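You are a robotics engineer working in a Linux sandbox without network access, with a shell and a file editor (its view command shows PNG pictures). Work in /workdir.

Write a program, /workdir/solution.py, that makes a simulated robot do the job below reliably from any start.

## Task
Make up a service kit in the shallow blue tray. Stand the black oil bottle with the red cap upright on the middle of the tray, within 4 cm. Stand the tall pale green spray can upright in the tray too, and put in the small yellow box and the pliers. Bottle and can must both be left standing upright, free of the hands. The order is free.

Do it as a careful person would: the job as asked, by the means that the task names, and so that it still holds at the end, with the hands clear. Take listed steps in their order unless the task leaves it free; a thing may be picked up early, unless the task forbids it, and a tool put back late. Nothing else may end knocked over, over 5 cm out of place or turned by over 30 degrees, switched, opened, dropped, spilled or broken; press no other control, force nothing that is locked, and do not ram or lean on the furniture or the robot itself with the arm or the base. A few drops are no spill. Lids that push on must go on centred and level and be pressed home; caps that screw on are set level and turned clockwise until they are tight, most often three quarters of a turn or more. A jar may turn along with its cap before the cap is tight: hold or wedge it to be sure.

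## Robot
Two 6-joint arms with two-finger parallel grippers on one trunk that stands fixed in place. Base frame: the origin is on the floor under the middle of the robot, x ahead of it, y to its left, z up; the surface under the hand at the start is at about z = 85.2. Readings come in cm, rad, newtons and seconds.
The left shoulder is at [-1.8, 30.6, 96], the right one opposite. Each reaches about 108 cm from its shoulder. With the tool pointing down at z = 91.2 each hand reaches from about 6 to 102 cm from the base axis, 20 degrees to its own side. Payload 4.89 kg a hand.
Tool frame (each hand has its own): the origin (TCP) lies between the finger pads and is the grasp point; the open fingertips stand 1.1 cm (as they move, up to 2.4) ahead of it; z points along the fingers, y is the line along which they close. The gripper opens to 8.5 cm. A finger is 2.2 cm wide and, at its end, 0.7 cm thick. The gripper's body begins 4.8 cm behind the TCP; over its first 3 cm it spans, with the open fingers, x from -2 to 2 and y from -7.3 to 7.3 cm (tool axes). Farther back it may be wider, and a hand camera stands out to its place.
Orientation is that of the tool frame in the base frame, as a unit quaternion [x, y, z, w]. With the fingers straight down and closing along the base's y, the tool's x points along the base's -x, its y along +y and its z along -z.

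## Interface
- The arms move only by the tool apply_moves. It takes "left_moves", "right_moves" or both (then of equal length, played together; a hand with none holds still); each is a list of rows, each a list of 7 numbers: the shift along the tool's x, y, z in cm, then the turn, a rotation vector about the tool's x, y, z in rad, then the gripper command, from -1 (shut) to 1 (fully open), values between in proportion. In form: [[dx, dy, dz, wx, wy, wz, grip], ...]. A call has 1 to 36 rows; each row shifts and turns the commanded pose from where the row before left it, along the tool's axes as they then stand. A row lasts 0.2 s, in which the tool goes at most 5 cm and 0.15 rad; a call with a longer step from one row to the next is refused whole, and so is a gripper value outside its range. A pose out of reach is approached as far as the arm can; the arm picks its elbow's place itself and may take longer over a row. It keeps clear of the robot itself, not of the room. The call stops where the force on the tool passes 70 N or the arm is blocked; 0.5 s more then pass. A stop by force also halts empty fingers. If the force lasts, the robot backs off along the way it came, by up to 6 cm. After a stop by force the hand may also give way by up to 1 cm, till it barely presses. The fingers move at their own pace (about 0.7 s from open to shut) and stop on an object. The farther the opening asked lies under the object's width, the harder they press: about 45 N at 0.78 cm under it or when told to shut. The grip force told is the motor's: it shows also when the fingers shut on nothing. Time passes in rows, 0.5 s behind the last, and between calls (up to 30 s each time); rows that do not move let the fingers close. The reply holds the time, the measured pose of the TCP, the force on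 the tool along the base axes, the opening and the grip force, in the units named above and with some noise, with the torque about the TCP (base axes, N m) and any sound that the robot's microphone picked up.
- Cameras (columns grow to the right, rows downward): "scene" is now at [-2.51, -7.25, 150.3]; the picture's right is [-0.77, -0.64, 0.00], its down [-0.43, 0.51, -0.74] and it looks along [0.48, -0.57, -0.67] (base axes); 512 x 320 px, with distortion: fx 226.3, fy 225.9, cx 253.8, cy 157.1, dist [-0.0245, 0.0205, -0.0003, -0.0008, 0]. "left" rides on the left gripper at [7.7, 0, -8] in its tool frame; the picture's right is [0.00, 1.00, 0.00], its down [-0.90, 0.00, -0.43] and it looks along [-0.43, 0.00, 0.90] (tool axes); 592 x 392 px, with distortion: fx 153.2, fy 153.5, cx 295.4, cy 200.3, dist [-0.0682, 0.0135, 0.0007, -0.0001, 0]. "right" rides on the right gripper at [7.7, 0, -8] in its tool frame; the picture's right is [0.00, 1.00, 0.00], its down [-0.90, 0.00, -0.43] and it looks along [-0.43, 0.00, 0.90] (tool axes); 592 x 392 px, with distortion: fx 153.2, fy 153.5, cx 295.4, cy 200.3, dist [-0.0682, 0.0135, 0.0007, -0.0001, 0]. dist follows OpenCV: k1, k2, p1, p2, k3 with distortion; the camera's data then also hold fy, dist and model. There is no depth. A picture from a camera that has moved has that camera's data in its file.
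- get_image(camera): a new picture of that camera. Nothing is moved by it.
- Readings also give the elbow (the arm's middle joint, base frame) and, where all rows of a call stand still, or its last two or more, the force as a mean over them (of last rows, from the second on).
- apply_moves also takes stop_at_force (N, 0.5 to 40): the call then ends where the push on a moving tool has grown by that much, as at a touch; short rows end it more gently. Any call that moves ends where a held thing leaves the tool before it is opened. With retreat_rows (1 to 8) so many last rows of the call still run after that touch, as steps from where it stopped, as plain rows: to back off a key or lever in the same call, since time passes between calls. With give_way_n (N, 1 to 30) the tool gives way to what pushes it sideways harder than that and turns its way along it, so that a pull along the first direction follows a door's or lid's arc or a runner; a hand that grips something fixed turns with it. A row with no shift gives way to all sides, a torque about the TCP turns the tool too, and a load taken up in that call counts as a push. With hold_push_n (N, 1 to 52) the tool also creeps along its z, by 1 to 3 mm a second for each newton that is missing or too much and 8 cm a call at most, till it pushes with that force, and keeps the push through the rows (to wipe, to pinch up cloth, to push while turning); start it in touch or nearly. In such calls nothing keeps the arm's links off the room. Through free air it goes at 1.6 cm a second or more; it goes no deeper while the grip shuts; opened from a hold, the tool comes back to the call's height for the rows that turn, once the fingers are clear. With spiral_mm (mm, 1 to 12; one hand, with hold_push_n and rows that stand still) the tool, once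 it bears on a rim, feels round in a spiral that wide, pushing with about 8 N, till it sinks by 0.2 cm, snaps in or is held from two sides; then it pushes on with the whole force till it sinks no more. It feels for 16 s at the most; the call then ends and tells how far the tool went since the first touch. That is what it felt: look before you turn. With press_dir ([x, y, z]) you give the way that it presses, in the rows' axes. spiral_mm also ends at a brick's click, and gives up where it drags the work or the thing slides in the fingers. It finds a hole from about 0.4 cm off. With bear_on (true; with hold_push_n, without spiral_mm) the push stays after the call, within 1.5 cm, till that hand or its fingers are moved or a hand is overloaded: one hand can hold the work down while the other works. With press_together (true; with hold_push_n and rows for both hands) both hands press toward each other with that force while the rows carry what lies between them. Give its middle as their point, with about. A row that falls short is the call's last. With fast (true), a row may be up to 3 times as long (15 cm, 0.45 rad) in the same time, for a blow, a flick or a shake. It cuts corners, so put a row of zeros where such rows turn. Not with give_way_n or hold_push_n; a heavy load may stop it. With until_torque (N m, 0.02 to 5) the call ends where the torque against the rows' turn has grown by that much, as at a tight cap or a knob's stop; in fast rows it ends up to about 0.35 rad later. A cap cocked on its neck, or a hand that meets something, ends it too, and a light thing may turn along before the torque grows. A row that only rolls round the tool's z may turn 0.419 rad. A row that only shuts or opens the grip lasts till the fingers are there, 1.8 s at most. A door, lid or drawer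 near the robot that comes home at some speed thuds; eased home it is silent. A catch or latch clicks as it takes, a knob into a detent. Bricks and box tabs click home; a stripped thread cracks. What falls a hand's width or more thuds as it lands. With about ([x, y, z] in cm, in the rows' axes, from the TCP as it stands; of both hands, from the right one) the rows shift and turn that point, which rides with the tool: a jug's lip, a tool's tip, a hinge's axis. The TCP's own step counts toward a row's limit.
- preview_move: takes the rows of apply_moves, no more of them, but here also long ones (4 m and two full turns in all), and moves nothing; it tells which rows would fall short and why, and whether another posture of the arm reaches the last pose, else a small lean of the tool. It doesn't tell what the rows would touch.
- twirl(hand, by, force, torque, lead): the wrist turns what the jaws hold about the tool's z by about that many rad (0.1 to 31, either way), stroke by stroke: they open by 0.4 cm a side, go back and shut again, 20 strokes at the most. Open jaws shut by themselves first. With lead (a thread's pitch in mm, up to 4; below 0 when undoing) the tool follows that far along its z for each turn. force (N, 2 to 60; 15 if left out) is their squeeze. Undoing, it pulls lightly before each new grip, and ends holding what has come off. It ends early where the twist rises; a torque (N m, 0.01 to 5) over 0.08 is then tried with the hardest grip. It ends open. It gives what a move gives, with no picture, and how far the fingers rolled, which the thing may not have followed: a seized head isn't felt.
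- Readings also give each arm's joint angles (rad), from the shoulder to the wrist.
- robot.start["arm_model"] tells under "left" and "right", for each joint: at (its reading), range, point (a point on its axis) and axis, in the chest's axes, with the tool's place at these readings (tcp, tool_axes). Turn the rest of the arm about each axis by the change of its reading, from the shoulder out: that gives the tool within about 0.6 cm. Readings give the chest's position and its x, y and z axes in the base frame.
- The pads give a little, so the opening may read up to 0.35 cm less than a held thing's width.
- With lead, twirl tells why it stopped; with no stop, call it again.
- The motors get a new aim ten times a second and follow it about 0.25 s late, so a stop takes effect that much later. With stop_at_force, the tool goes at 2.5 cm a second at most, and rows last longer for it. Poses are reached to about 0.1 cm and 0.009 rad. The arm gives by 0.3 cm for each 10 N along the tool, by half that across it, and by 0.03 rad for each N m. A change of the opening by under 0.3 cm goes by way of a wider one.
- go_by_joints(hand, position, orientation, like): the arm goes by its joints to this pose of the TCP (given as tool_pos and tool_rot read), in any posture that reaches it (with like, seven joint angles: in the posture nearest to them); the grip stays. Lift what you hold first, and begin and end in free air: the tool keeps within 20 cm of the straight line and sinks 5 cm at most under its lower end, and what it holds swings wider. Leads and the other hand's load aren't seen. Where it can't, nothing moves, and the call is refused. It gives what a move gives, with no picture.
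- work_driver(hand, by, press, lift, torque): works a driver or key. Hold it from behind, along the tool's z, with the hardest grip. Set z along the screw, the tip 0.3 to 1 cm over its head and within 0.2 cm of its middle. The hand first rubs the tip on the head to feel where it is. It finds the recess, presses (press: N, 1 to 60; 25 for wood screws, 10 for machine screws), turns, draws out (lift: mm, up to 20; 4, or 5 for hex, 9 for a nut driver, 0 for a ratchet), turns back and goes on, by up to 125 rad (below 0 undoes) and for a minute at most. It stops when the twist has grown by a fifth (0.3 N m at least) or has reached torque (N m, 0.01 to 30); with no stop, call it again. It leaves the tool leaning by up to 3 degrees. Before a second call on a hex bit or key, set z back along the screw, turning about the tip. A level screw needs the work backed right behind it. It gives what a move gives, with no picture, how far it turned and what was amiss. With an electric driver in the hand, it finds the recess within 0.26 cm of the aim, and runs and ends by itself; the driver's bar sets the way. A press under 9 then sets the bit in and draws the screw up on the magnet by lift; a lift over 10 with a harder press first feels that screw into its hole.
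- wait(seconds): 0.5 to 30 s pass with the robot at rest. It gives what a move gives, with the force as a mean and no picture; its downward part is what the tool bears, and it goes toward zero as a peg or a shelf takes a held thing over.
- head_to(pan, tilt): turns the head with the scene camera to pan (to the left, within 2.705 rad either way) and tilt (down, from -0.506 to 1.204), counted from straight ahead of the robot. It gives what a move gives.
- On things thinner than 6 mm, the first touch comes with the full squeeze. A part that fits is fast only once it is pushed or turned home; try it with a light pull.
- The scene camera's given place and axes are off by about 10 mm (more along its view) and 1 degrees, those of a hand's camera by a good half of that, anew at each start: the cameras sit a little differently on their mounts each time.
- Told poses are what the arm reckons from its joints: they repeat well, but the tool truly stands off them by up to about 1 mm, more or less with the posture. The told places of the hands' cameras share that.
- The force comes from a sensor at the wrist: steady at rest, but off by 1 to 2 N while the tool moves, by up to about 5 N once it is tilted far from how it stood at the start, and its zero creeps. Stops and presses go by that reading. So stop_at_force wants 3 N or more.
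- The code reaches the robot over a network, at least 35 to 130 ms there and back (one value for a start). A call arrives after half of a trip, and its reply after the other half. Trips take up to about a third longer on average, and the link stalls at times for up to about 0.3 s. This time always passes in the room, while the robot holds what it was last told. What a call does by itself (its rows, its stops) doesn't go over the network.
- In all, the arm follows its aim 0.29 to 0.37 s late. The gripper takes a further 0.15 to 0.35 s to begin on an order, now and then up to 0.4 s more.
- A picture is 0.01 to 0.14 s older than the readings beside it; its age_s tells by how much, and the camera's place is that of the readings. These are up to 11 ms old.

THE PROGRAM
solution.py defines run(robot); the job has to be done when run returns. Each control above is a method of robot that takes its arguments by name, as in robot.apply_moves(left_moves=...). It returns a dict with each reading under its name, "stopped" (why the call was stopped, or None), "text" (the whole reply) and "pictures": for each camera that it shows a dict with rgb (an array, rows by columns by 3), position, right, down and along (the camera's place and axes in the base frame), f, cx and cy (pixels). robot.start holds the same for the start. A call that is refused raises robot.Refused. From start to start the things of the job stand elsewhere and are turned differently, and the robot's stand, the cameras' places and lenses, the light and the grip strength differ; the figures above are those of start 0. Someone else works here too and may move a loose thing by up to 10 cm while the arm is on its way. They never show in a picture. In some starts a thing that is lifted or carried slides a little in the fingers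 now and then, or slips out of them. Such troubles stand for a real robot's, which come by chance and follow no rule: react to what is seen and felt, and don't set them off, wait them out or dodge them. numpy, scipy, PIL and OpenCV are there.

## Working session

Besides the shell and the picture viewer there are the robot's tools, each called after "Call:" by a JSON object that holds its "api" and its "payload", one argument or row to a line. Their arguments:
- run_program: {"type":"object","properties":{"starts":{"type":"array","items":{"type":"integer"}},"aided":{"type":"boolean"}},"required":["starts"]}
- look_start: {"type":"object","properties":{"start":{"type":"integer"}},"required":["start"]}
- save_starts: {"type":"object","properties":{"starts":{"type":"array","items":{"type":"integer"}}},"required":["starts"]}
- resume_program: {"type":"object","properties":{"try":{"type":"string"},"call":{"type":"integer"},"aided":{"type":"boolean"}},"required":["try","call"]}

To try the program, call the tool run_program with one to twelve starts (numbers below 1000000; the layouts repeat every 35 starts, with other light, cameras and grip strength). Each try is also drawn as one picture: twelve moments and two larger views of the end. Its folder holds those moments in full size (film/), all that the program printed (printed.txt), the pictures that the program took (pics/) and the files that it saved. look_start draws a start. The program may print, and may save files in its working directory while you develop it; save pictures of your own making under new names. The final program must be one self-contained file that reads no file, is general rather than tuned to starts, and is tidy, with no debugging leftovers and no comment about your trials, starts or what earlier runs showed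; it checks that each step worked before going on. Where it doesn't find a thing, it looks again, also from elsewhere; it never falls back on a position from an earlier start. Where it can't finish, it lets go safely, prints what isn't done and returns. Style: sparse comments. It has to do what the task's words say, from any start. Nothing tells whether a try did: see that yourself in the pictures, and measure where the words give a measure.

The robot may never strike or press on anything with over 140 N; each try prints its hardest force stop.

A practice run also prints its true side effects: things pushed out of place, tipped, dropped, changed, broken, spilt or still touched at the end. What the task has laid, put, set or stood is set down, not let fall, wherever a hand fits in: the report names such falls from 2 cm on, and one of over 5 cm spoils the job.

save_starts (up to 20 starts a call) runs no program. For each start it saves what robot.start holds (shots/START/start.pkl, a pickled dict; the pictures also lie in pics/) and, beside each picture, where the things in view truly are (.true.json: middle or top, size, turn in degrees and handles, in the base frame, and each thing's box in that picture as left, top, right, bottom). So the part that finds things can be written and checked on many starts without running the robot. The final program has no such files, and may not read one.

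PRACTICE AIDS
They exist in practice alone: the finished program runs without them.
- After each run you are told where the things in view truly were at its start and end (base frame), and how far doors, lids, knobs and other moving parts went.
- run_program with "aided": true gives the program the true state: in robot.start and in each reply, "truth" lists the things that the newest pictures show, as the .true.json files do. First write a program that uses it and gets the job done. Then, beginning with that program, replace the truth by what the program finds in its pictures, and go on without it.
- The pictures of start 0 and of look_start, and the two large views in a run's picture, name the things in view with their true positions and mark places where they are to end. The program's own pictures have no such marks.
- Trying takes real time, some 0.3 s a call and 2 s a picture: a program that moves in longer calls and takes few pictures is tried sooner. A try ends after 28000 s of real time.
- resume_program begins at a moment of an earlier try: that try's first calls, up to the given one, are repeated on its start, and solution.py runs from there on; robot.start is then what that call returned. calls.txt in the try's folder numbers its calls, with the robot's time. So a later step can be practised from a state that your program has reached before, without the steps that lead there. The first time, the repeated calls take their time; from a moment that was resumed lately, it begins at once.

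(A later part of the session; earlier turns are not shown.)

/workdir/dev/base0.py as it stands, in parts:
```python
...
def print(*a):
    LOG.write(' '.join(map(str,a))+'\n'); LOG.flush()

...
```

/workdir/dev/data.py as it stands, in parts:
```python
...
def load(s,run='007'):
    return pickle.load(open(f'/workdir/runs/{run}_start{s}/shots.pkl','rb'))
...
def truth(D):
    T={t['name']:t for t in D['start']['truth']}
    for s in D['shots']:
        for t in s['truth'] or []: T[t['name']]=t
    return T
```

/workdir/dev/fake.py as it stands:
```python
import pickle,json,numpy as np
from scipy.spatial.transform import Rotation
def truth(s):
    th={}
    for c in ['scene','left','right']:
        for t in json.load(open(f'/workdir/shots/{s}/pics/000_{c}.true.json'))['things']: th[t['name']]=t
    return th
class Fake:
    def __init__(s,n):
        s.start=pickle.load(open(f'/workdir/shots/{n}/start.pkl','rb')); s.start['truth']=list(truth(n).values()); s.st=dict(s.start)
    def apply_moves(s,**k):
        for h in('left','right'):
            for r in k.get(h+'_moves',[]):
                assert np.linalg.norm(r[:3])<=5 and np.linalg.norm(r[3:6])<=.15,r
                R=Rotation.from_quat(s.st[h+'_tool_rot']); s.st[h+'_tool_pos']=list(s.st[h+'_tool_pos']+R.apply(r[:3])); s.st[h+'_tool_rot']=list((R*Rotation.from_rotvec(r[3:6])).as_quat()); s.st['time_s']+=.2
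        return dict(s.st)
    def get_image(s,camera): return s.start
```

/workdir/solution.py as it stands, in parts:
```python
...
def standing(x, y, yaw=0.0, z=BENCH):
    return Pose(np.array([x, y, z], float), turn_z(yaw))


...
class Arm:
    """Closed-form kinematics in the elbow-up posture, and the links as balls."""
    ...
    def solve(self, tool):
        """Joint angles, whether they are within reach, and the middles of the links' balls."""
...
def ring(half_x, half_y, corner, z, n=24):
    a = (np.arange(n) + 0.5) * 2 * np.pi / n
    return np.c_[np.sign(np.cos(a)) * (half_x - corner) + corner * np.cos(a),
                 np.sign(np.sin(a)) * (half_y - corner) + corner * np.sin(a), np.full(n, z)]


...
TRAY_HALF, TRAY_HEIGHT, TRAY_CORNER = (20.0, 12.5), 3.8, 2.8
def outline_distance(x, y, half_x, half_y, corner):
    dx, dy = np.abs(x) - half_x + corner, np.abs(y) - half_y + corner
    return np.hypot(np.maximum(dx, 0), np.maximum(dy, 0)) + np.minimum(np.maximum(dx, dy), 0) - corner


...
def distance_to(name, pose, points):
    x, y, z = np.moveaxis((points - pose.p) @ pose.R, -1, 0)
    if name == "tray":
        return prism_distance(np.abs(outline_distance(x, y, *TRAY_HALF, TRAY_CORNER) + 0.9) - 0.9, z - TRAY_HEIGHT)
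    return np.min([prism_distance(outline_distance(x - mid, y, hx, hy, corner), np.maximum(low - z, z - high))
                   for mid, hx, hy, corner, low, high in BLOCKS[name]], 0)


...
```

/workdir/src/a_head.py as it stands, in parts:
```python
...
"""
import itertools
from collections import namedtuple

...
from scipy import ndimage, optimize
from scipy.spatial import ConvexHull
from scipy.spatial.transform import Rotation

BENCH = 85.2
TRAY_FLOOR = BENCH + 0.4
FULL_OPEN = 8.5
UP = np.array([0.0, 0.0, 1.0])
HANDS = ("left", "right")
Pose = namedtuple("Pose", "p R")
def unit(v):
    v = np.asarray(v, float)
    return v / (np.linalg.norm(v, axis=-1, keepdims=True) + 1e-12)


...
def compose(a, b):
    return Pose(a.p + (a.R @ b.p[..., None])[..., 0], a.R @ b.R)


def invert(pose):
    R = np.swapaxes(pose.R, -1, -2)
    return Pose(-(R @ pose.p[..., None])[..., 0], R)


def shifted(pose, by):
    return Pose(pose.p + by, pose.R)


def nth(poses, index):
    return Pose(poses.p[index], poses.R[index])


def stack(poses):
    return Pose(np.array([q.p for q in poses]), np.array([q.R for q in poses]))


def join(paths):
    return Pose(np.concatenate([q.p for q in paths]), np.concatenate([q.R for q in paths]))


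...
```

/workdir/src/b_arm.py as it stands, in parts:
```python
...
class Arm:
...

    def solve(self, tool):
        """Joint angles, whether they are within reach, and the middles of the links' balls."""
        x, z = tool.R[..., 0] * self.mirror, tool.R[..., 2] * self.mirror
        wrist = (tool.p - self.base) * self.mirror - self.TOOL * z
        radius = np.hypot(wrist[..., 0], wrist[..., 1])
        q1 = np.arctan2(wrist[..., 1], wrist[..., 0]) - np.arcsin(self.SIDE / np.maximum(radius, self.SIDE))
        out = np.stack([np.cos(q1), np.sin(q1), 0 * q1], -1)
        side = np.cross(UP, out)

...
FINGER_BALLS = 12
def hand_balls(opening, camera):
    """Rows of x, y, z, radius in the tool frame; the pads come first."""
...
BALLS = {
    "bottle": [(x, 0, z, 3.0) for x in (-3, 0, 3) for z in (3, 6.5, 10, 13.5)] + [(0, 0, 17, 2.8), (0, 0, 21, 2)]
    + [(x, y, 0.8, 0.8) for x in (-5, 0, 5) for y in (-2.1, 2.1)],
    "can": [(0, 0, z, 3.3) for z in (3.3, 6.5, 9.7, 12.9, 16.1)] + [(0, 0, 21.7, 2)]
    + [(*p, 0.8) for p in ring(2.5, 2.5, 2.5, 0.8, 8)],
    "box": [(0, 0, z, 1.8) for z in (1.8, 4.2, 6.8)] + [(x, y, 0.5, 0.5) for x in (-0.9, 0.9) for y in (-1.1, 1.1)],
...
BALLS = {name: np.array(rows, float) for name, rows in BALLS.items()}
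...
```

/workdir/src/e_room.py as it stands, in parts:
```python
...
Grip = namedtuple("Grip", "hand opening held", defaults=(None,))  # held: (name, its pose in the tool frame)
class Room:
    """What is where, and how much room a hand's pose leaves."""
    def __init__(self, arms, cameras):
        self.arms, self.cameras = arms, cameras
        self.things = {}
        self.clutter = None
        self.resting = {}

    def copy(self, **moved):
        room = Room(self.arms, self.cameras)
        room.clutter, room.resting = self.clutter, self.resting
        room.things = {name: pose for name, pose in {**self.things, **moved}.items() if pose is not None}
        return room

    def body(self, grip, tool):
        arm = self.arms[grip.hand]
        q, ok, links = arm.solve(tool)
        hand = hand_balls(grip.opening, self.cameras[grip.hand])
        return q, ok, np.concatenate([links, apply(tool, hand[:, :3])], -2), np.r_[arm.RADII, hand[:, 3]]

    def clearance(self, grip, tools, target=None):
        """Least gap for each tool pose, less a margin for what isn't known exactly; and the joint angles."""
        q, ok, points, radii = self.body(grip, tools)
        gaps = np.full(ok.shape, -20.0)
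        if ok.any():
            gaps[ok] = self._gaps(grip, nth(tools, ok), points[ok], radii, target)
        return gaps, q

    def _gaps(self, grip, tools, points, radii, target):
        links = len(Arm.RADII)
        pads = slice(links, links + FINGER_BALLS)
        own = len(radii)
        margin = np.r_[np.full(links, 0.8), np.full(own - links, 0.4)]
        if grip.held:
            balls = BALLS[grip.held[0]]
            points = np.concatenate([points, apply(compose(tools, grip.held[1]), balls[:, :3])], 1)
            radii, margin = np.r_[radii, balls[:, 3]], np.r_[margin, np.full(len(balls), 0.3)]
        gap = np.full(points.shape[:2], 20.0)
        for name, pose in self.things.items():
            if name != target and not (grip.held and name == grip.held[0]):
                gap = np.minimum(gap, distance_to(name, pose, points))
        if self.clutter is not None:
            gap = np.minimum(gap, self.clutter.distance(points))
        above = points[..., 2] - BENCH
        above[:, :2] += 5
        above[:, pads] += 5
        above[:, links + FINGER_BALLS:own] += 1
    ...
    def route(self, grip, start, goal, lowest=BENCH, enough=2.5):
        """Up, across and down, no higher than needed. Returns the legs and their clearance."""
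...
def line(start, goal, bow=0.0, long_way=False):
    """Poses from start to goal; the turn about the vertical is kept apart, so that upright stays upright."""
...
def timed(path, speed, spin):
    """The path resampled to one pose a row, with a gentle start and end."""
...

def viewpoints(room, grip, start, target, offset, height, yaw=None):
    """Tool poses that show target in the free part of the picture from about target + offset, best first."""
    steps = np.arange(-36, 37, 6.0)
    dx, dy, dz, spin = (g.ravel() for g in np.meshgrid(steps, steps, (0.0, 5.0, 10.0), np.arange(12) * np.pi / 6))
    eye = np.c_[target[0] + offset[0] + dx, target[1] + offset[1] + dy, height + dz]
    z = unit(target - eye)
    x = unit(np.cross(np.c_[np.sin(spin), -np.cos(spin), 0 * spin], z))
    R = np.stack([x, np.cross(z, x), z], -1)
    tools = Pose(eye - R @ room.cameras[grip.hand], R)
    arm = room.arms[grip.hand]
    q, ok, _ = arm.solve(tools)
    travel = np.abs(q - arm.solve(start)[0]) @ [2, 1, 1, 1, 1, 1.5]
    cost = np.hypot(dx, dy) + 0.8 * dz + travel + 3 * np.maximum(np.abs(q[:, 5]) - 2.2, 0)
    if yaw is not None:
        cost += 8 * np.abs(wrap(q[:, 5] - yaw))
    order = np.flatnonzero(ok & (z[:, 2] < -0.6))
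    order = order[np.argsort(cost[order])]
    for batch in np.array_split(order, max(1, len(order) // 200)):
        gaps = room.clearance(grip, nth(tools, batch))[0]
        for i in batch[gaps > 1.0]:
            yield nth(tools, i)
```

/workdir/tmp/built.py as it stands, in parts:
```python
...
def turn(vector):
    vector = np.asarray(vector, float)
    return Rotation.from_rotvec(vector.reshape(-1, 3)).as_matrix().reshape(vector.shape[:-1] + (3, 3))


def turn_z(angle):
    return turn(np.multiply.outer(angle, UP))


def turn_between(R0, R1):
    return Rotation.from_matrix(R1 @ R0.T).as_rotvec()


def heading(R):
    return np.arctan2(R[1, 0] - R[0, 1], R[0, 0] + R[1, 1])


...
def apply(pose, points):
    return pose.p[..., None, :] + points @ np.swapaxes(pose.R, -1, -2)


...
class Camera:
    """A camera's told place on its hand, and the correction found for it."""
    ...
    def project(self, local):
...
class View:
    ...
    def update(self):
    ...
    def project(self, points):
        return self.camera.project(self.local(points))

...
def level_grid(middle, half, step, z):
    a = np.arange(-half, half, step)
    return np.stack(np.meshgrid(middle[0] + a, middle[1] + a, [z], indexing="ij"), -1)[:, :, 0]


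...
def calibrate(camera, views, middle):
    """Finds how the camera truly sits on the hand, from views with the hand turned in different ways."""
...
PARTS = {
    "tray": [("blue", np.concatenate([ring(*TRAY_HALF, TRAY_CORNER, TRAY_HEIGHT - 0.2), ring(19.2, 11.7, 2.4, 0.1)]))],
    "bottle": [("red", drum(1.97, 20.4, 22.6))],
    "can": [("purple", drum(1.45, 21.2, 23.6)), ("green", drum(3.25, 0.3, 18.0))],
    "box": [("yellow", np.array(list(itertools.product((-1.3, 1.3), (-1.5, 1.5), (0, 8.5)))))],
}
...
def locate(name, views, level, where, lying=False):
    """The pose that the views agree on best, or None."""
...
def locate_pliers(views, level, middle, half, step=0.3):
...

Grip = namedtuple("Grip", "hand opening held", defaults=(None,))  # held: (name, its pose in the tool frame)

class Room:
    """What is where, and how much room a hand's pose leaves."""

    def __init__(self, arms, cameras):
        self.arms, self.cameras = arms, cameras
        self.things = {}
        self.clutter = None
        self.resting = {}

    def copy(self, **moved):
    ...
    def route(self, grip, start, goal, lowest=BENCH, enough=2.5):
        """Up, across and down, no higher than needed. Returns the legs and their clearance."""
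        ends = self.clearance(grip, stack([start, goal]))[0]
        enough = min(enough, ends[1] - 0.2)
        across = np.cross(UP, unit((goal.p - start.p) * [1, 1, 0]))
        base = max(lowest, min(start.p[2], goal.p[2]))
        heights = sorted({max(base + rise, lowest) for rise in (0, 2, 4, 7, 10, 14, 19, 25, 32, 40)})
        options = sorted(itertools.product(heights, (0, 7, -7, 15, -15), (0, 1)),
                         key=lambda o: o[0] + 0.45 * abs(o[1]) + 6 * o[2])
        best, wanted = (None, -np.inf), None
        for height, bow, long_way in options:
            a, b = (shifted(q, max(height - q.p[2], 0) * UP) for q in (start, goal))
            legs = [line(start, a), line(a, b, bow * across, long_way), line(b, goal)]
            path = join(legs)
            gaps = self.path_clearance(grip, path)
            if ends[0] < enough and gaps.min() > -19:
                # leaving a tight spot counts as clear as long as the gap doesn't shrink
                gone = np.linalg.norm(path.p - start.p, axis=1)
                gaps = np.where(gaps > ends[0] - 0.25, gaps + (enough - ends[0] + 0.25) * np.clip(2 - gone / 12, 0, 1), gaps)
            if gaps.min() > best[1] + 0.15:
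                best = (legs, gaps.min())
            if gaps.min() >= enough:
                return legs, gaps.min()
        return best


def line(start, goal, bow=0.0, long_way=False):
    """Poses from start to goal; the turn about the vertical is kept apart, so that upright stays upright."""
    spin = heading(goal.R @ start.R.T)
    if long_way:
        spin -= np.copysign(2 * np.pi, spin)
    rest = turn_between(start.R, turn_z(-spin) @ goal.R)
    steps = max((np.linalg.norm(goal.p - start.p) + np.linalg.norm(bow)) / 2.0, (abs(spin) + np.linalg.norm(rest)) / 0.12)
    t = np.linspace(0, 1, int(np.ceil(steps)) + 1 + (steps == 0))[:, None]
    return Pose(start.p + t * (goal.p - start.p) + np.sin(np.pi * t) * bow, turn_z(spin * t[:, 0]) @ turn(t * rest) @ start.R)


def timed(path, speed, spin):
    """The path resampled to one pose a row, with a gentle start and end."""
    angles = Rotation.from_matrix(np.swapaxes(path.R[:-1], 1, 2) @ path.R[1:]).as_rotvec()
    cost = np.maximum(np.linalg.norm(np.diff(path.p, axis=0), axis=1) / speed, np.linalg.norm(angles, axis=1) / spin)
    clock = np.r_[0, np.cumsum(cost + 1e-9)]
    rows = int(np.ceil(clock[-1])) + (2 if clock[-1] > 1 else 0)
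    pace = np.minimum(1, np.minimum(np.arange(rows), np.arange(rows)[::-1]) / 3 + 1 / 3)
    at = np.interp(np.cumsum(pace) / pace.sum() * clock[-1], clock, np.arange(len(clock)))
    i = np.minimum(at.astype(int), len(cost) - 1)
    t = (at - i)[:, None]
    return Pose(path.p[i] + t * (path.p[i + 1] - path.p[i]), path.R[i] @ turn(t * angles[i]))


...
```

```bash
cd /workdir && python - <<'E'
s=open('src/e_room.py').read()
s=s[:s.index('def viewpoints')]
s=s.replace('''        self.clutter = None
        self.resting = {}

    def copy(self, **moved):
        room = Room(self.arms, self.cameras)
        room.clutter, room.resting = self.clutter, self.resting
''','''        self.clutter = None
        self.resting = {}
        self.bounds = None

    def fence(self, discs):
        """Keeps the arms over the area that these discs (x, y, radius) span: beyond it there may be walls."""
        rims = discs[:, None, :2] + discs[:, None, 2:] * ring(1, 1, 1, 0, 16)[:, :2]
        outward = ring(1, 1, 1, 0, 32)[:, :2]
        self.bounds = outward, (rims.reshape(-1, 2) @ outward.T).max(0)

    def within(self, points):
        outward, limits = self.bounds
        return (limits - points[..., :2] @ outward.T).min(-1)

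    def copy(self, **moved):
        room = copy.copy(self)
''')
s=s.replace("gap = np.full(points.shape[:2], 20.0)\n","gap = self.within(points) + 2\n")
s+='''def camera_poses(room, grip, eyes, aims):
    """Tool poses within reach that put the camera at the eyes with the aims in the free part of its picture."""
    spins = np.tile(np.arange(12) * np.pi / 6, len(eyes))
    eyes, aims = (np.repeat(a, 12, 0) for a in np.broadcast_arrays(eyes, aims))
    z = unit(aims - eyes)
    x = unit(np.cross(np.c_[np.sin(spins), -np.cos(spins), 0 * spins], z))
    R = np.stack([x, np.cross(z, x), z], -1)
    tools = Pose(eyes - R @ room.cameras[grip.hand], R)
    q, ok, _ = room.arms[grip.hand].solve(tools)
    ok &= (z[:, 2] < -0.55) & (np.abs(q[:, 5]) < 2.6)
    return nth(tools, ok), eyes[ok], q[ok]


def effort(q, start):
    return np.abs(q - start) @ [2, 1, 1, 1, 1, 1.5]
'''
open('src/e_room.py','w').write(s)
s=open('src/a_head.py').read()
s=s.replace("import itertools\n","import copy\nimport itertools\n").replace("from scipy.spatial import ConvexHull\n","")
open('src/a_head.py','w').write(s)
E
cat > src/g_job.py <<'E'


# ---------------------------------------------------------------- the job

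class Trouble(Exception):
    pass


class Job:
    def __init__(self, robot):
        self.robot, self.state = robot, dict(robot.start)
        pictures = robot.start["pictures"]
        self.cameras = {name: Camera(pictures[name], self.tool(name) if name in HANDS else None) for name in pictures}
        self.room = Room({hand: Arm(hand, robot.start) for hand in HANDS}, {hand: self.cameras[hand].mount.p for hand in HANDS})
        self.views = [View(self.cameras[name], pictures[name], FULL_OPEN) for name in pictures]
        self.asked = dict.fromkeys(HANDS, FULL_OPEN)
        self.hand, self.held = None, None
        self.known_free = np.concatenate([np.c_[points[:, :2], radii + 8] for points, radii in map(self.body, HANDS)]
                                         + [[(*arm.base[:2], 26) for arm in self.room.arms.values()]])

    # ---- moving

    def tool(self, hand=None):
        hand = hand or self.hand
        return Pose(np.array(self.state[f"{hand}_tool_pos"], float), Rotation.from_quat(self.state[f"{hand}_tool_rot"]).as_matrix())

    def opening(self, hand=None):
        return float(np.clip(self.state[f"{hand or self.hand}_opening"], 0, FULL_OPEN))

    def grip(self, hand=None):
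        return Grip(hand or self.hand, self.opening(hand), self.held)

    def body(self, hand):
        return self.room.body(self.grip(hand), self.tool(hand))[2:]

    def play(self, rows, hand=None, **options):
        hand = hand or self.hand
        rows = [[*map(float, row), 2 * self.asked[hand] / FULL_OPEN - 1] for row in rows]
        self.state.update(self.robot.apply_moves(**{f"{hand}_moves": rows}, **options))
        return self.state["stopped"]

    def follow(self, legs, speed=4.0, spin=0.13, hand=None, **options):
        """Moves along the legs. Returns why it was stopped, if it was."""
        calls = [[]]
        for leg in legs:
            for piece in np.array_split(np.arange(len(leg.p) - 1), 1 + len(timed(leg, speed, spin).p) // 26):
                poses = timed(nth(leg, np.r_[piece, piece[-1] + 1]), speed, spin)
                if len(calls[-1]) + len(poses.p) > 36:
                    calls.append([])
                calls[-1] += [nth(poses, i) for i in range(len(poses.p))]
        for call in filter(None, calls):
            poses = stack([self.tool(hand)] + call)
            steps = compose(invert(nth(poses, slice(-1))), nth(poses, slice(1, None)))
            stopped = self.play(np.c_[steps.p, Rotation.from_matrix(steps.R).as_rotvec()], hand, **options)
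            if stopped:
                return stopped
            if np.linalg.norm(self.tool(hand).p - call[-1].p) > 1.5:
                return "the arm fell short"
        return None

    def go(self, goal, lowest=BENCH, least=0.0):
        """Takes the empty hand to goal by a clear route; False if there is none."""
        legs, gap = self.room.route(self.grip(), self.tool(), goal, lowest)
        if gap < least:
            return False
        stopped = self.follow(legs)
        if stopped:
            raise Trouble(stopped)
        return True

    # ---- looking

    def look(self, name=None):
        name = name or self.hand
        picture = self.robot.get_image(camera=name)["pictures"][name]
        return View(self.cameras[name], picture, self.opening(name) if name in HANDS else None)

    def level(self, points):
        inside = False
        if "tray" in self.room.things:
            x, y, _ = np.moveaxis((points - self.room.things["tray"].p) @ self.room.things["tray"].R, -1, 0)
            inside = outline_distance(x, y, *TRAY_HALF, TRAY_CORNER) < -1
        return np.where(inside, TRAY_FLOOR, BENCH + 0 * points[..., 0])

    def middle(self):
        return np.mean([pose.p for pose in self.room.things.values()], 0)

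    def take_stock(self, views):
        """Finds the things in these views, and widens the fence to take them in."""
        things = self.room.things

        def plausible(p):
            return p[0] > 10 and np.hypot(*p[:2]) < 135 and ("tray" not in things or np.linalg.norm(p - things["tray"].p) < 70)

        for name in PARTS:
            found = locate(name, views, self.level if name != "tray" else lambda p: BENCH, plausible)
            if found and found.score > (0.8 if name == "can" else 0.6):
                things[name] = found.pose
        self.room.fence(np.concatenate([self.known_free, np.reshape([(*pose.p[:2], 15) for pose in things.values()], (-1, 3))]))

    def prepare(self):
        self.take_stock(self.views)
        self.hand = min(HANDS, key=lambda hand: np.linalg.norm(self.room.arms[hand].base - self.middle()))
        for hand in HANDS:
            tool = self.tool(hand)
            self.follow([line(tool, shifted(tool, max(BENCH + 39 - tool.p[2], 0) * UP))], hand=hand)
        for hand in set(HANDS) - {self.hand}:
            arm = self.room.arms[hand]
            self.follow([line(self.tool(hand), Pose(arm.base + [36, 12, 28] * arm.mirror, self.tool(hand).R))], hand=hand)
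            self.room.resting[hand] = self.body(hand)

    def stereo_poses(self, tool):
        right, down, _ = (tool.R @ self.cameras[self.hand].mount.R).T
        return [shifted(tool, -BASELINE * right), shifted(tool, -BASELINE * down), tool]

    def next_station(self, seen):
        """Goes to the clear place that adds most to what the views have shown of the bench."""
        middle, camera = self.middle(), self.cameras[self.hand]
        spots = np.concatenate([level_grid(middle, 54, 9, BENCH + height).reshape(-1, 3) for height in (0, 21)])
        apart = np.min([np.linalg.norm((spots - pose.p)[:, :2], axis=1) for pose in self.room.things.values()], 0)
        worth = np.exp(-(apart / 25) ** 2) * (np.linalg.norm((spots - self.room.arms[self.hand].base)[:, :2], axis=1) > 22)
        eyes = np.concatenate([level_grid(middle, 42, 7, BENCH + height).reshape(-1, 3) for height in (46, 52)])
        aims = np.concatenate([share * middle + (1 - share) * (eyes * [1, 1, 0] + BENCH * UP) for share in (0.2, 0.7)])
        tools, eyes, q = camera_poses(self.room, self.grip(), np.tile(eyes, (2, 1)), aims)

        def sight(poses):
            rays = spots - poses.p[:, None]
            x, y = np.moveaxis(camera.project(rays @ poses.R), -1, 0) / np.reshape(camera.rays.shape[1::-1], (2, 1, 1))
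            rays = unit(rays)
            return rays, np.clip((-rays[..., 2] - 0.4) * 4, 0, 1) * (np.abs(x - 0.5) < 0.42) * (y > 0.08) * (y < 0.62)

        rays, shown = sight(compose(tools, camera.mount))
        novelty, unlike = np.ones(shown.shape), np.ones(len(eyes))
        for view in seen:
            old_rays, old = sight(stack([view.pose]))
            novelty *= 1 - old * (0.3 + 0.7 * np.exp(-((rays - old_rays) ** 2).sum(-1) / 0.25))
            unlike = np.minimum(unlike, np.linalg.norm(tools.R[..., 1] - view.tool.R[:, 1], axis=1))
        gain = (shown * novelty) @ worth
        merit = gain / gain.max() + 0.3 * unlike - 0.02 * effort(q, self.room.arms[self.hand].solve(self.tool())[0])
        for batch in np.array_split(np.argsort(-merit), 1 + len(merit) // 200):
            gaps = [self.room.clearance(self.grip(), nth(poses, batch))[0] for poses in self.stereo_stack(tools)]
            for i in batch[np.min(gaps, 0) > 1][:4]:
                poses = self.stereo_poses(nth(tools, i))
                if self.go(poses[0], lowest=BENCH + 34, least=0.5):
                    return poses
        raise Trouble("no place to look from")

    def stereo_stack(self, tools):
        axes = tools.R @ self.cameras[self.hand].mount.R
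        return [shifted(tools, -BASELINE * axes[..., 0]), shifted(tools, -BASELINE * axes[..., 1]), tools]

    def survey(self):
        stations = []
        for _ in range(5):
            views = []
            for pose in self.next_station([station[-1] for station in stations]):
                self.follow([line(self.tool(), pose)])
                views.append(self.look())
            stations.append(views)
            self.take_stock(self.views + [station[-1] for station in stations])
        self.stations = stations


BASELINE = 4.5
E
cat > dev/dbg.py <<'E'


# ---- development wrapper
import pickle, time, traceback
LOG=open('log.txt','w')
def log(*a):
    LOG.write(' '.join(str(np.round(x,2).tolist()) if isinstance(x,(np.ndarray,float)) else str(x) for x in a)+'\n'); LOG.flush()
class Spy:
    def __init__(s,robot): s.r=robot; s.start=robot.start; s.Refused=robot.Refused; s.shots=[]; s.state=dict(robot.start); s.n=0
    def __getattr__(s,k):
        f=getattr(s.r,k)
        def call(**kw):
            r=f(**kw); s.n+=1
            if k=='get_image':
                c=kw['camera']; d=dict(r['pictures'][c]); d['cam']=c; d['truth']=r.get('truth'); d['opening']=s.state.get(c+'_opening'); d['time']=s.state['time_s']; s.shots.append(d)
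                log('#%d pic %d %s'%(s.n,len(s.shots)-1,c))
            elif k!='preview_move':
                s.state.update(r); h='left' if 'left_moves' in kw else 'right' if 'right_moves' in kw else getattr(s,'h','right'); s.h=h
                log('#%d t=%.1f'%(s.n,r['time_s']),k[:5],h[0],len(kw.get(h+'_moves',[])),{a:b for a,b in kw.items() if 'moves' not in a} or '','p',np.array(r[h+'_tool_pos']),'o',r[h+'_opening'],'F',np.array(r.get(h+'_mean force',r[h+'_ft_force'])),'q1',r[h+'_joint angles'][0],r['stopped'] or '',[l for l in r['text'].split('\n') if any(w in l for w in('sound','hardest','heard'))] or '')
            return r
        return call
_run=globals().get('run')
def run(robot):
    spy=Spy(robot)
    try: BODY(spy)
    except Exception: log(traceback.format_exc()); print(traceback.format_exc()[-600:])
    finally: pickle.dump(dict(shots=spy.shots,start=dict(robot.start)),open('shots.pkl','wb'))
E
cat > dev/mk.py <<'E'
import sys,glob
src=''.join(open(f).read() for f in sorted(glob.glob('/workdir/src/[a-z]_*.py')))
if len(sys.argv)>1 and sys.argv[1]=='final': out=src
else:
    out=src+open('/workdir/dev/dbg.py').read()+(open('/workdir/dev/'+sys.argv[1]).read() if len(sys.argv)>1 else 'BODY=_run\n')
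open('/workdir/solution.py','w').write(out); compile(out,'s','exec'); print(out.count('\n'),'lines')
E
cat > dev/b_survey.py <<'E'
def BODY(robot):
    j=Job(robot); j.prepare(); j.survey(); log({n:np.round(p.p,1) for n,p in j.room.things.items()})
E
python dev/mk.py b_survey.py && cat > tmp/f.py <<'E'
import sys,os,time; sys.path[:0]=['/workdir','/workdir/dev']; os.chdir('/workdir/tmp')
import solution as S, fake, numpy as np
for s in map(int,sys.argv[1:]):
    r=fake.Fake(s); j=S.Job(r); j.prepare(); seen=[]
    for k in range(5):
        t=time.time(); P=j.next_station(seen); j.follow([S.line(j.tool(),P[-1])])
        class V: tool=j.tool(); pose=S.compose(j.tool(),j.cameras[j.hand].mount)
        seen.append(V); print(s,j.hand,np.round(V.pose.p),np.round(V.tool.R[:,2],2),np.round(V.tool.R[:,0],1),'%.1fs'%(time.time()-t))
E
sed -i 's/return dict(s.st)/return dict(s.st,stopped=None)/' dev/fake.py; python tmp/f.py 1 30 15
```

```text
938 lines
1 right [ 32. -44. 137.] [ 0.03  0.03 -1.  ] [-1.  0. -0.] 0.5s
1 right [ 53.  -9. 137.] [-0.17 -0.35 -0.92] [ 0.5  0.8 -0.4] 0.4s
1 right [ 18.  -2. 137.] [ 0.25 -0.41 -0.88] [-0.4  0.8 -0.5] 0.5s
1 right [ 53. -51. 137.] [-0.18  0.18 -0.97] [ 1.   0.  -0.2] 0.4s
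1 right [ 39. -23. 137.] [ 0.   -0.05 -1.  ] [-0.5 -0.9  0. ] 1.2s
30 right [ 20. -55. 137.] [ 0.18  0.18 -0.97] [-1.   0.  -0.2] 0.4s
30 right [ 34. -69. 137.] [ 0.    0.35 -0.94] [ 1. -0. -0.] 47.0s
30 right [ 34. -62. 137.] [ 0.    0.27 -0.96] [-0.   1.   0.3] 60.1s
30 right [ 27. -76. 137.] [ 0.03  0.13 -0.99] [-0.5 -0.9 -0.1] 55.4s
30 right [ 20. -55. 137.] [ 0.05  0.05 -1.  ] [-0.9  0.5 -0. ] 57.9s
15 left [ 50.   3. 137.] [ 0.27 -0.   -0.96] [-0.8 -0.5 -0.2] 0.3s
15 left [ 57.  31. 137.] [ 0.17 -0.35 -0.92] [-0.   0.9 -0.4] 0.3s
15 left [ 29. -18. 137.] [ 0.48  0.24 -0.85] [0.9 0.  0.5] 0.3s
15 left [ 71.  17. 137.] [ 0.   -0.19 -0.98] [ 0.5  0.9 -0.2] 0.4s
15 left [ 36.  38. 137.] [ 0.13 -0.13 -0.98] [-0.9  0.5 -0.2] 0.4s
```

```bash
cd /workdir && cat > tmp/f2.py <<'E'
import sys,os,time; sys.path[:0]=['/workdir','/workdir/dev']; os.chdir('/workdir/tmp')
import solution as S, fake, numpy as np, pickle
for s in range(35):
    st=pickle.load(open(f'/workdir/shots/{s}/start.pkl','rb')); T=fake.truth(s)
    if s in(15,24): continue
    arm=S.Arm('right',st); out=[]
    for n,k in(('box','yellow spark plug box'),('tray','blue parts tray')):
        P=S.standing(*T[k]['centre'][:2],np.radians(T[k]['yaw']))
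        q=np.arange(-1.6,.5,.01); c=arm.base+13.8*np.c_[-np.sin(q),np.cos(q),0*q]
        g=S.distance_to(n,P,c)-9.3
        bad=q[g<.8]; out.append('%s min %.1f '%(n,g.min())+('blocked %.2f..%.2f'%(bad.min(),bad.max()) if len(bad) else ''))
    print(s,'q1 %.2f'%st['right_joint angles'][0],' | '.join(out))
E
python tmp/f2.py
```

```text
0 q1 -0.56 box min 11.2  | tray min -2.2 blocked -1.60..-0.71
1 q1 -0.55 box min 7.4  | tray min -2.2 blocked -1.60..-0.71
2 q1 -0.51 box min 13.8  | tray min -2.3 blocked -1.60..-0.71
3 q1 -0.50 box min 8.8  | tray min -2.2 blocked -1.60..-0.71
4 q1 -0.46 box min 9.2  | tray min -2.2 blocked -1.60..-0.94
5 q1 -0.68 box min 2.6  | tray min -0.3 blocked -1.60..-1.47
6 q1 0.01 box min 17.0  | tray min -2.3 blocked -1.60..-0.75
7 q1 -0.56 box min 8.5  | tray min -2.2 blocked -1.60..-0.59
8 q1 -0.49 box min 9.8  | tray min -2.2 blocked -1.60..-0.71
9 q1 -0.58 box min 4.7  | tray min 5.7 
10 q1 -0.65 box min 6.9  | tray min -2.2 blocked -1.60..-0.94
11 q1 -0.65 box min 13.4  | tray min -2.1 blocked -1.60..-0.60
12 q1 -0.51 box min 13.5  | tray min -2.1 blocked -1.60..-0.59
13 q1 -0.52 box min 3.2  | tray min -2.2 blocked -1.60..-0.71
14 q1 -0.61 box min -1.2 blocked -1.37..-0.59 | tray min -2.2 blocked -1.60..-0.94
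16 q1 -0.57 box min 6.4  | tray min -2.1 blocked -1.60..-1.10
17 q1 -0.49 box min 11.3  | tray min -2.3 blocked -1.60..-0.66
18 q1 -0.60 box min 11.1  | tray min -2.2 blocked -1.60..-0.59
19 q1 -0.62 box min 3.5  | tray min -2.1 blocked -1.60..-1.15
20 q1 -0.63 box min 13.0  | tray min -2.2 blocked -1.60..-0.71
21 q1 -0.37 box min -3.4 blocked -1.38..-0.35 | tray min -2.2 blocked -1.60..-0.71
22 q1 -0.53 box min 13.3  | tray min -2.2 blocked -1.60..-0.71
23 q1 -0.70 box min 13.0  | tray min -2.2 blocked -1.60..-0.71
25 q1 -0.64 box min 11.3  | tray min -2.2 blocked -1.60..-0.71
26 q1 -0.59 box min 11.1  | tray min -2.2 blocked -1.60..-0.71
27 q1 -0.63 box min 12.0  | tray min -2.2 blocked -1.60..-0.71
28 q1 -0.40 box min -5.8 blocked -1.60..-0.39 | tray min 1.9 
29 q1 -0.67 box min 1.7  | tray min -1.8 blocked -1.60..-1.24
30 q1 -0.65 box min 0.8 blocked -0.80..-0.76 | tray min 0.8 blocked -1.60..-1.60
31 q1 -0.63 box min 3.6  | tray min 4.1 
32 q1 -0.66 box min 11.5  | tray min -2.2 blocked -1.60..-0.59
33 q1 -0.42 box min -3.0 blocked -1.41..-0.38 | tray min 0.9 
34 q1 -0.66 box min 7.8  | tray min -2.3 blocked -1.60..-0.75
```

```bash
cd /workdir && cat > src/e_room.py <<'E'


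# ---------------------------------------------------------------- clearance and paths

Grip = namedtuple("Grip", "hand opening held", defaults=(None,))  # held: (name, its pose in the tool frame)
LINKS = len(Arm.RADII)


class Room:
    """What is where, and how much room a hand's pose leaves."""

    def __init__(self, arms, cameras):
        self.arms, self.cameras = arms, cameras
        self.things, self.resting = {}, {}
        self.clutter = self.bounds = None

    def fence(self, discs):
        """Keeps the arms over the area that these discs (x, y, radius) span: beyond it there may be walls."""
        outward = ring(1, 1, 1, 0, 32)[:, :2]
        self.bounds = outward, (discs[:, :2] @ outward.T + discs[:, 2:]).max(0)

    def within(self, points):
        outward, limits = self.bounds
        return (limits - points[..., :2] @ outward.T).min(-1)

    def with_things(self, **moved):
        room = copy.copy(self)
        room.things = {name: pose for name, pose in {**self.things, **moved}.items() if pose is not None}
        return room

    def body(self, grip, tool):
        arm = self.arms[grip.hand]
        q, ok, links = arm.solve(tool)
        hand = hand_balls(grip.opening, self.cameras[grip.hand])
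        points, radii = np.concatenate([links, apply(tool, hand[:, :3])], -2), np.r_[arm.RADII, hand[:, 3]]
        return q, ok, points, radii

    def to_things(self, points, apart_from=()):
        return np.min([distance_to(name, pose, points) for name, pose in self.things.items() if name not in apart_from]
                      + [np.full(points.shape[:-1], 20.0)], 0)

    def gaps(self, grip, tools, target=None):
        """Each ball's gap at each tool pose, less a margin for what isn't known exactly; the balls; the joints."""
        q, ok, points, radii = self.body(grip, tools)
        own, knuckles = len(radii), LINKS + FINGER_BALLS
        margin = np.r_[np.full(LINKS, 0.7), np.full(own - LINKS, 0.4)]
        if grip.held:
            balls = BALLS[grip.held[0]]
            points = np.concatenate([points, apply(compose(tools, grip.held[1]), balls[:, :3])], 1)
            radii, margin = np.r_[radii, balls[:, 3]], np.r_[margin, np.full(len(balls), 0.3)]
        gap = np.minimum(self.within(points) + 2, self.to_things(points, (target, grip.held and grip.held[0])))
        if self.clutter:
            gap[:, 2:] = np.minimum(gap[:, 2:], self.clutter.distance(points[:, 2:]))
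        above = points[..., 2] - BENCH
        above[:, :2] += 5
        above[:, LINKS:knuckles] += 5
        above[:, knuckles:own] += 1
        above[:, own:] += 5
        gap = np.minimum(gap, above)
        trunk = np.hypot(points[..., 0] + 3, points[..., 1]) - 6
        gap = np.minimum(gap, trunk) - radii - margin

        outer = np.r_[LINKS - 3:LINKS, LINKS + 8:len(radii)]
        own_arm = np.linalg.norm(points[:, outer, None] - points[:, None, :11], axis=-1) - radii[outer, None] - radii[:11]
        gap[:, outer] = np.minimum(gap[:, outer], own_arm.min(2) + 0.5)
        for hand, (other, other_radii) in self.resting.items():
            if hand != grip.hand:
                large = other_radii > 2
                apart = np.linalg.norm(points[:, :, None] - other[large], axis=-1) - np.maximum(other_radii[large], 8)
                gap = np.minimum(gap, apart.min(2) - radii - 1)
        if target in self.things:
            rest = np.r_[:LINKS, knuckles:own]
            touch = distance_to(target, self.things[target], points[:, rest]) - radii[rest]
            gap[:, rest] = np.minimum(gap[:, rest], 4 * (touch - 0.15))
        gap[~ok] = -20
        return gap, points, q

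    def clearance(self, grip, tools, target=None):
        ok = self.arms[grip.hand].solve(tools)[1]
        least = np.full(ok.shape, -20.0)
        if ok.any():
            least[ok] = self.gaps(grip, nth(tools, ok), target)[0].min(1)
        return least

    def swing_gaps(self, grip, start, tools):
        """The shoulder's least gap as it swings round from the start to each pose, whatever the route."""
        arm, angles = self.arms[grip.hand], np.linspace(-2.9, 2.9, 291)
        gaps = self.to_things(arm.shoulder(angles), (grip.held and grip.held[0],)) - arm.RADII[0] - 0.7
        at = np.clip(np.searchsorted(angles, arm.solve(start)[0][0]), 1, len(angles) - 1)
        gaps = np.where(gaps >= gaps[at - 1:at + 1].min(), np.maximum(gaps, 0.5), gaps)
        least = np.r_[np.minimum.accumulate(gaps[:at][::-1])[::-1], np.minimum.accumulate(gaps[at:])]
        return np.interp(arm.solve(tools)[0][..., 0], angles, least)

    def path_gap(self, grip, path, enough, target=None):
        """The least gap along the path. A ball that is in a tight spot at either end may stay as near to it."""
        gap, points, q = self.gaps(grip, path, target)
        if gap[1:].min(initial=0) <= -20 or np.abs(np.diff(q, axis=0)).max(initial=0) > 0.6:
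            return -20.0
        credit = 0
        for end in (0, -1):
            near = np.clip(2 - np.linalg.norm(points - points[end], axis=-1) / 5, 0, 1)
            credit = np.maximum(credit, (enough - gap[end] + 0.25) * near * (gap > gap[end] - 0.25))
        return (gap + credit)[1:].min()

    def route(self, grip, start, goal, lowest=BENCH, enough=2.5):
        """Up, across and down, no higher than needed. Returns the legs and their clearance."""
        across = np.cross(UP, unit((goal.p - start.p) * [1, 1, 0]))
        base = max(lowest, min(start.p[2], goal.p[2]))
        options = sorted(itertools.product((0, 1.5, 3, 4, 5, 6.5, 8, 11, 15, 20, 26, 33), (0, 6, -6, 13, -13), (0, 1)),
                         key=lambda o: o[0] + 0.4 * abs(o[1]) + 8 * o[2])
        best = (None, -np.inf)
        for rise, bow, long_way in options:
            a, b = (shifted(q, max(base + rise - q.p[2], 0) * UP) for q in (start, goal))
            middle = line(a, b, bow * across, long_way)
            if not self.arms[grip.hand].solve(middle)[1][1:].all():
                continue
            legs = [line(start, a), middle, line(b, goal)]
            gap = self.path_gap(grip, join(legs), enough)
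            if gap >= enough:
                return legs, gap
            if gap > best[1] + 0.2:
                best = (legs, gap)
        return best


def line(start, goal, bow=0.0, long_way=False):
    """Poses from start to goal; the turn about the vertical is kept apart, so that upright stays upright."""
    spin = heading(goal.R @ start.R.T)
    if long_way:
        spin -= np.copysign(2 * np.pi, spin)
    rest = turn_between(start.R, turn_z(-spin) @ goal.R)
    steps = max((np.linalg.norm(goal.p - start.p) + np.linalg.norm(bow)) / 2.0, (abs(spin) + np.linalg.norm(rest)) / 0.12)
    t = np.linspace(0, 1, int(np.ceil(steps)) + 1 + (steps == 0))[:, None]
    return Pose(start.p + t * (goal.p - start.p) + np.sin(np.pi * t) * bow, turn_z(spin * t[:, 0]) @ turn(t * rest) @ start.R)


def timed(path, speed, spin):
    """The path resampled to one pose a row, with a gentle start and end."""
    angles = Rotation.from_matrix(np.swapaxes(path.R[:-1], 1, 2) @ path.R[1:]).as_rotvec()
    cost = np.maximum(np.linalg.norm(np.diff(path.p, axis=0), axis=1) / speed, np.linalg.norm(angles, axis=1) / spin)
    clock = np.r_[0, np.cumsum(cost + 1e-9)]
    rows = 0 if clock[-1] < 0.01 else int(np.ceil(clock[-1])) + (2 if clock[-1] > 1 else 0)
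    pace = np.minimum(1, np.minimum(np.arange(rows), np.arange(rows)[::-1]) / 3 + 1 / 3)
    at = np.interp(np.cumsum(pace) / max(pace.sum(), 1e-9) * clock[-1], clock, np.arange(len(clock)))
    i = np.minimum(at.astype(int), len(cost) - 1)
    t = (at - i)[:, None]
    return Pose(path.p[i] + t * (path.p[i + 1] - path.p[i]), path.R[i] @ turn(t * angles[i]))


def camera_poses(room, grip, start, eyes, aims):
    """Tool poses within reach that put the camera at the eyes with the aims in the free part of its picture,
    and the effort of getting there."""
    eyes, aims = (np.repeat(a, 12, 0) for a in np.broadcast_arrays(eyes, aims))
    spins = np.arange(len(eyes)) * np.pi / 6
    z = unit(aims - eyes)
    x = unit(np.cross(np.c_[np.sin(spins), -np.cos(spins), 0 * spins], z))
    R = np.stack([x, np.cross(z, x), z], -1)
    tools = Pose(eyes - R @ room.cameras[grip.hand], R)
    q, ok, _ = room.arms[grip.hand].solve(tools)
    ok &= (z[:, 2] < -0.55) & (np.abs(q[:, 5]) < 2.6) & (room.swing_gaps(grip, start, tools) > 0.4)
    return nth(tools, ok), effort(room.arms[grip.hand], start, nth(tools, ok))


def effort(arm, start, tools):
    return np.abs(arm.solve(tools)[0] - arm.solve(start)[0]) @ [2, 1, 1, 1, 1, 1.5]
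E
python - <<'E'
s=open('src/b_arm.py').read()
s=s.replace('''    def solve(self, tool):''','''    def shoulder(self, angles):
        return self.base + 13.8 * np.c_[-np.sin(angles), np.cos(angles), 0 * angles] * self.mirror

    def solve(self, tool):''')
open('src/b_arm.py','w').write(s)
s=open('src/g_job.py').read()
a=s.index('    def stereo_poses'); 
s=s[:a]+'''    def stereo_poses(self, tool):
        axes = tool.R @ self.cameras[self.hand].mount.R
        return [shifted(tool, -BASELINE * axes[..., 0]), shifted(tool, -BASELINE * axes[..., 1]), tool]

    def next_station(self, seen):
        """Goes to the clear place that adds most to what the views have shown of the bench."""
        middle, camera, things = self.middle(), self.cameras[self.hand], self.room.things
        spots = np.concatenate([level_grid(middle, 54, 9, BENCH + height).reshape(-1, 3) for height in (0, 21)])
        apart = np.min([np.linalg.norm((spots - pose.p)[:, :2], axis=1) for pose in things.values()], 0)
        worth = np.exp(-(apart / (22 if len(things) == 5 else 40)) ** 2)
        worth *= np.clip((spots[:, 0] - min(pose.p[0] for pose in things.values())) / 10 + 1, 0, 1)
        eyes = np.concatenate([level_grid(middle, 42, 7, BENCH + height).reshape(-1, 3) for height in (46, 52)])
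        aims = np.concatenate([share * middle + (1 - share) * (eyes * [1, 1, 0] + BENCH * UP) for share in (0.2, 0.7)])
        tools, efforts = camera_poses(self.room, self.grip(), self.tool(), np.tile(eyes, (2, 1)), aims)

        def sight(poses):
            rays = spots - poses.p[:, None]
            x, y = np.moveaxis(camera.project(rays @ poses.R), -1, 0) / np.reshape(camera.rays.shape[1::-1], (2, 1, 1))
            rays = unit(rays)
            return rays, np.clip((-rays[..., 2] - 0.4) * 4, 0, 1) * (np.abs(x - 0.5) < 0.42) * (y > 0.08) * (y < 0.62)

        rays, shown = sight(compose(tools, camera.mount))
        novelty, unlike = np.ones(shown.shape), np.ones(len(efforts))
        for view in seen:
            old_rays, old = sight(stack([view.pose]))
            novelty *= 1 - old * (0.3 + 0.7 * np.exp(-((rays - old_rays) ** 2).sum(-1) / 0.25))
            unlike = np.minimum(unlike, np.linalg.norm(tools.R[..., 1] - view.tool.R[:, 1], axis=1))
        gain = (shown * novelty) @ worth
        merit = gain / gain.max() + 0.3 * unlike - 0.02 * efforts
        for batch in np.array_split(np.argsort(-merit), 1 + len(merit) // 200):
            gaps = [self.room.clearance(self.grip(), poses) for poses in self.stereo_poses(nth(tools, batch))]
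            for i in batch[np.min(gaps, 0) > 0.5][:2]:
                poses = self.stereo_poses(nth(tools, i))
                if self.go(poses[0], lowest=BENCH + 34, least=0.4):
                    return poses
        raise Trouble("no place to look from")

    def survey(self):
        stations, mains = [], []
        camera = self.cameras[self.hand]
        while len(stations) < 5 or (len(self.room.things) < 5 and len(stations) < 9):
            views = []
            for pose in self.next_station(mains):
                self.follow([line(self.tool(), pose)])
                views.append(self.look())
            stations.append(views)
            mains.append(views[-1])
            if len(stations) in (3, 5, 7):
                calibrate(camera, mains + [view for view in self.views if view.camera is camera], self.middle())
            self.take_stock(mains + [view for view in self.views if view.camera is camera or not camera.calibrated])
        self.stations = stations


BASELINE = 4.5
'''
s=s.replace('''        self.room.fence(np.concatenate([self.known''','''        if self.hand and self.cameras[self.hand].calibrated:
            found = locate_pliers(views, self.level, self.middle(), 50)
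            if found.score > 0.8:
                things["pliers"] = found.pose
        self.room.fence(np.concatenate([self.known''')
open('src/g_job.py','w').write(s)
E
python dev/mk.py b_survey.py && python tmp/f.py 30 21 28
```

```text
955 lines
30 right [ 41. -41. 137.] [-0.09  0.   -1.  ] [-1.   0.   0.1] 0.4s
30 right [ 41.  -6. 137.] [-0.08 -0.42 -0.9 ] [-0.5 -0.8  0.4] 0.3s
30 right [ 13.  -6. 137.] [ 0.25 -0.41 -0.88] [-0.8  0.5 -0.4] 0.4s
30 right [ 55. -27. 137.] [-0.27 -0.18 -0.95] [ 0.5  0.8 -0.3] 0.3s
30 right [ 55. -48. 137.] [-0.08  0.03 -1.  ] [ 0.5 -0.9 -0.1] 0.6s
21 right [ 41. -35. 137.] [-0.09  0.   -1.  ] [-1.   0.   0.1] 0.3s
21 right [ 34.  -0. 137.] [ 0.   -0.43 -0.9 ] [-0.5  0.8 -0.4] 0.2s
21 right [ 55.  -7. 137.] [-0.08 -0.11 -0.99] [ 0.5  0.9 -0.1] 0.3s
21 right [ 13.  -7. 137.] [ 0.26 -0.34 -0.9 ] [-0.8  0.5 -0.4] 0.4s
21 right [ 48. -42. 137.] [-0.05  0.03 -1.  ] [-0. -1. -0.] 0.4s
28 right [ 33. -34. 137.] [ 0.   -0.05 -1.  ] [-1. -0.  0.] 0.2s
28 right [ 54. -13. 137.] [-0.08 -0.13 -0.99] [ 0.5  0.9 -0.2] 0.3s
28 right [ 19. -13. 137.] [ 0.17 -0.42 -0.89] [-0.4  0.8 -0.4] 0.3s
28 right [ 54. -41. 137.] [-0.08 -0.03 -1.  ] [ 0.5 -0.9 -0. ] 0.3s
28 right [ 54. -34. 137.] [-0.27 -0.18 -0.95] [ 0.8  0.5 -0.3] 0.5s
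```

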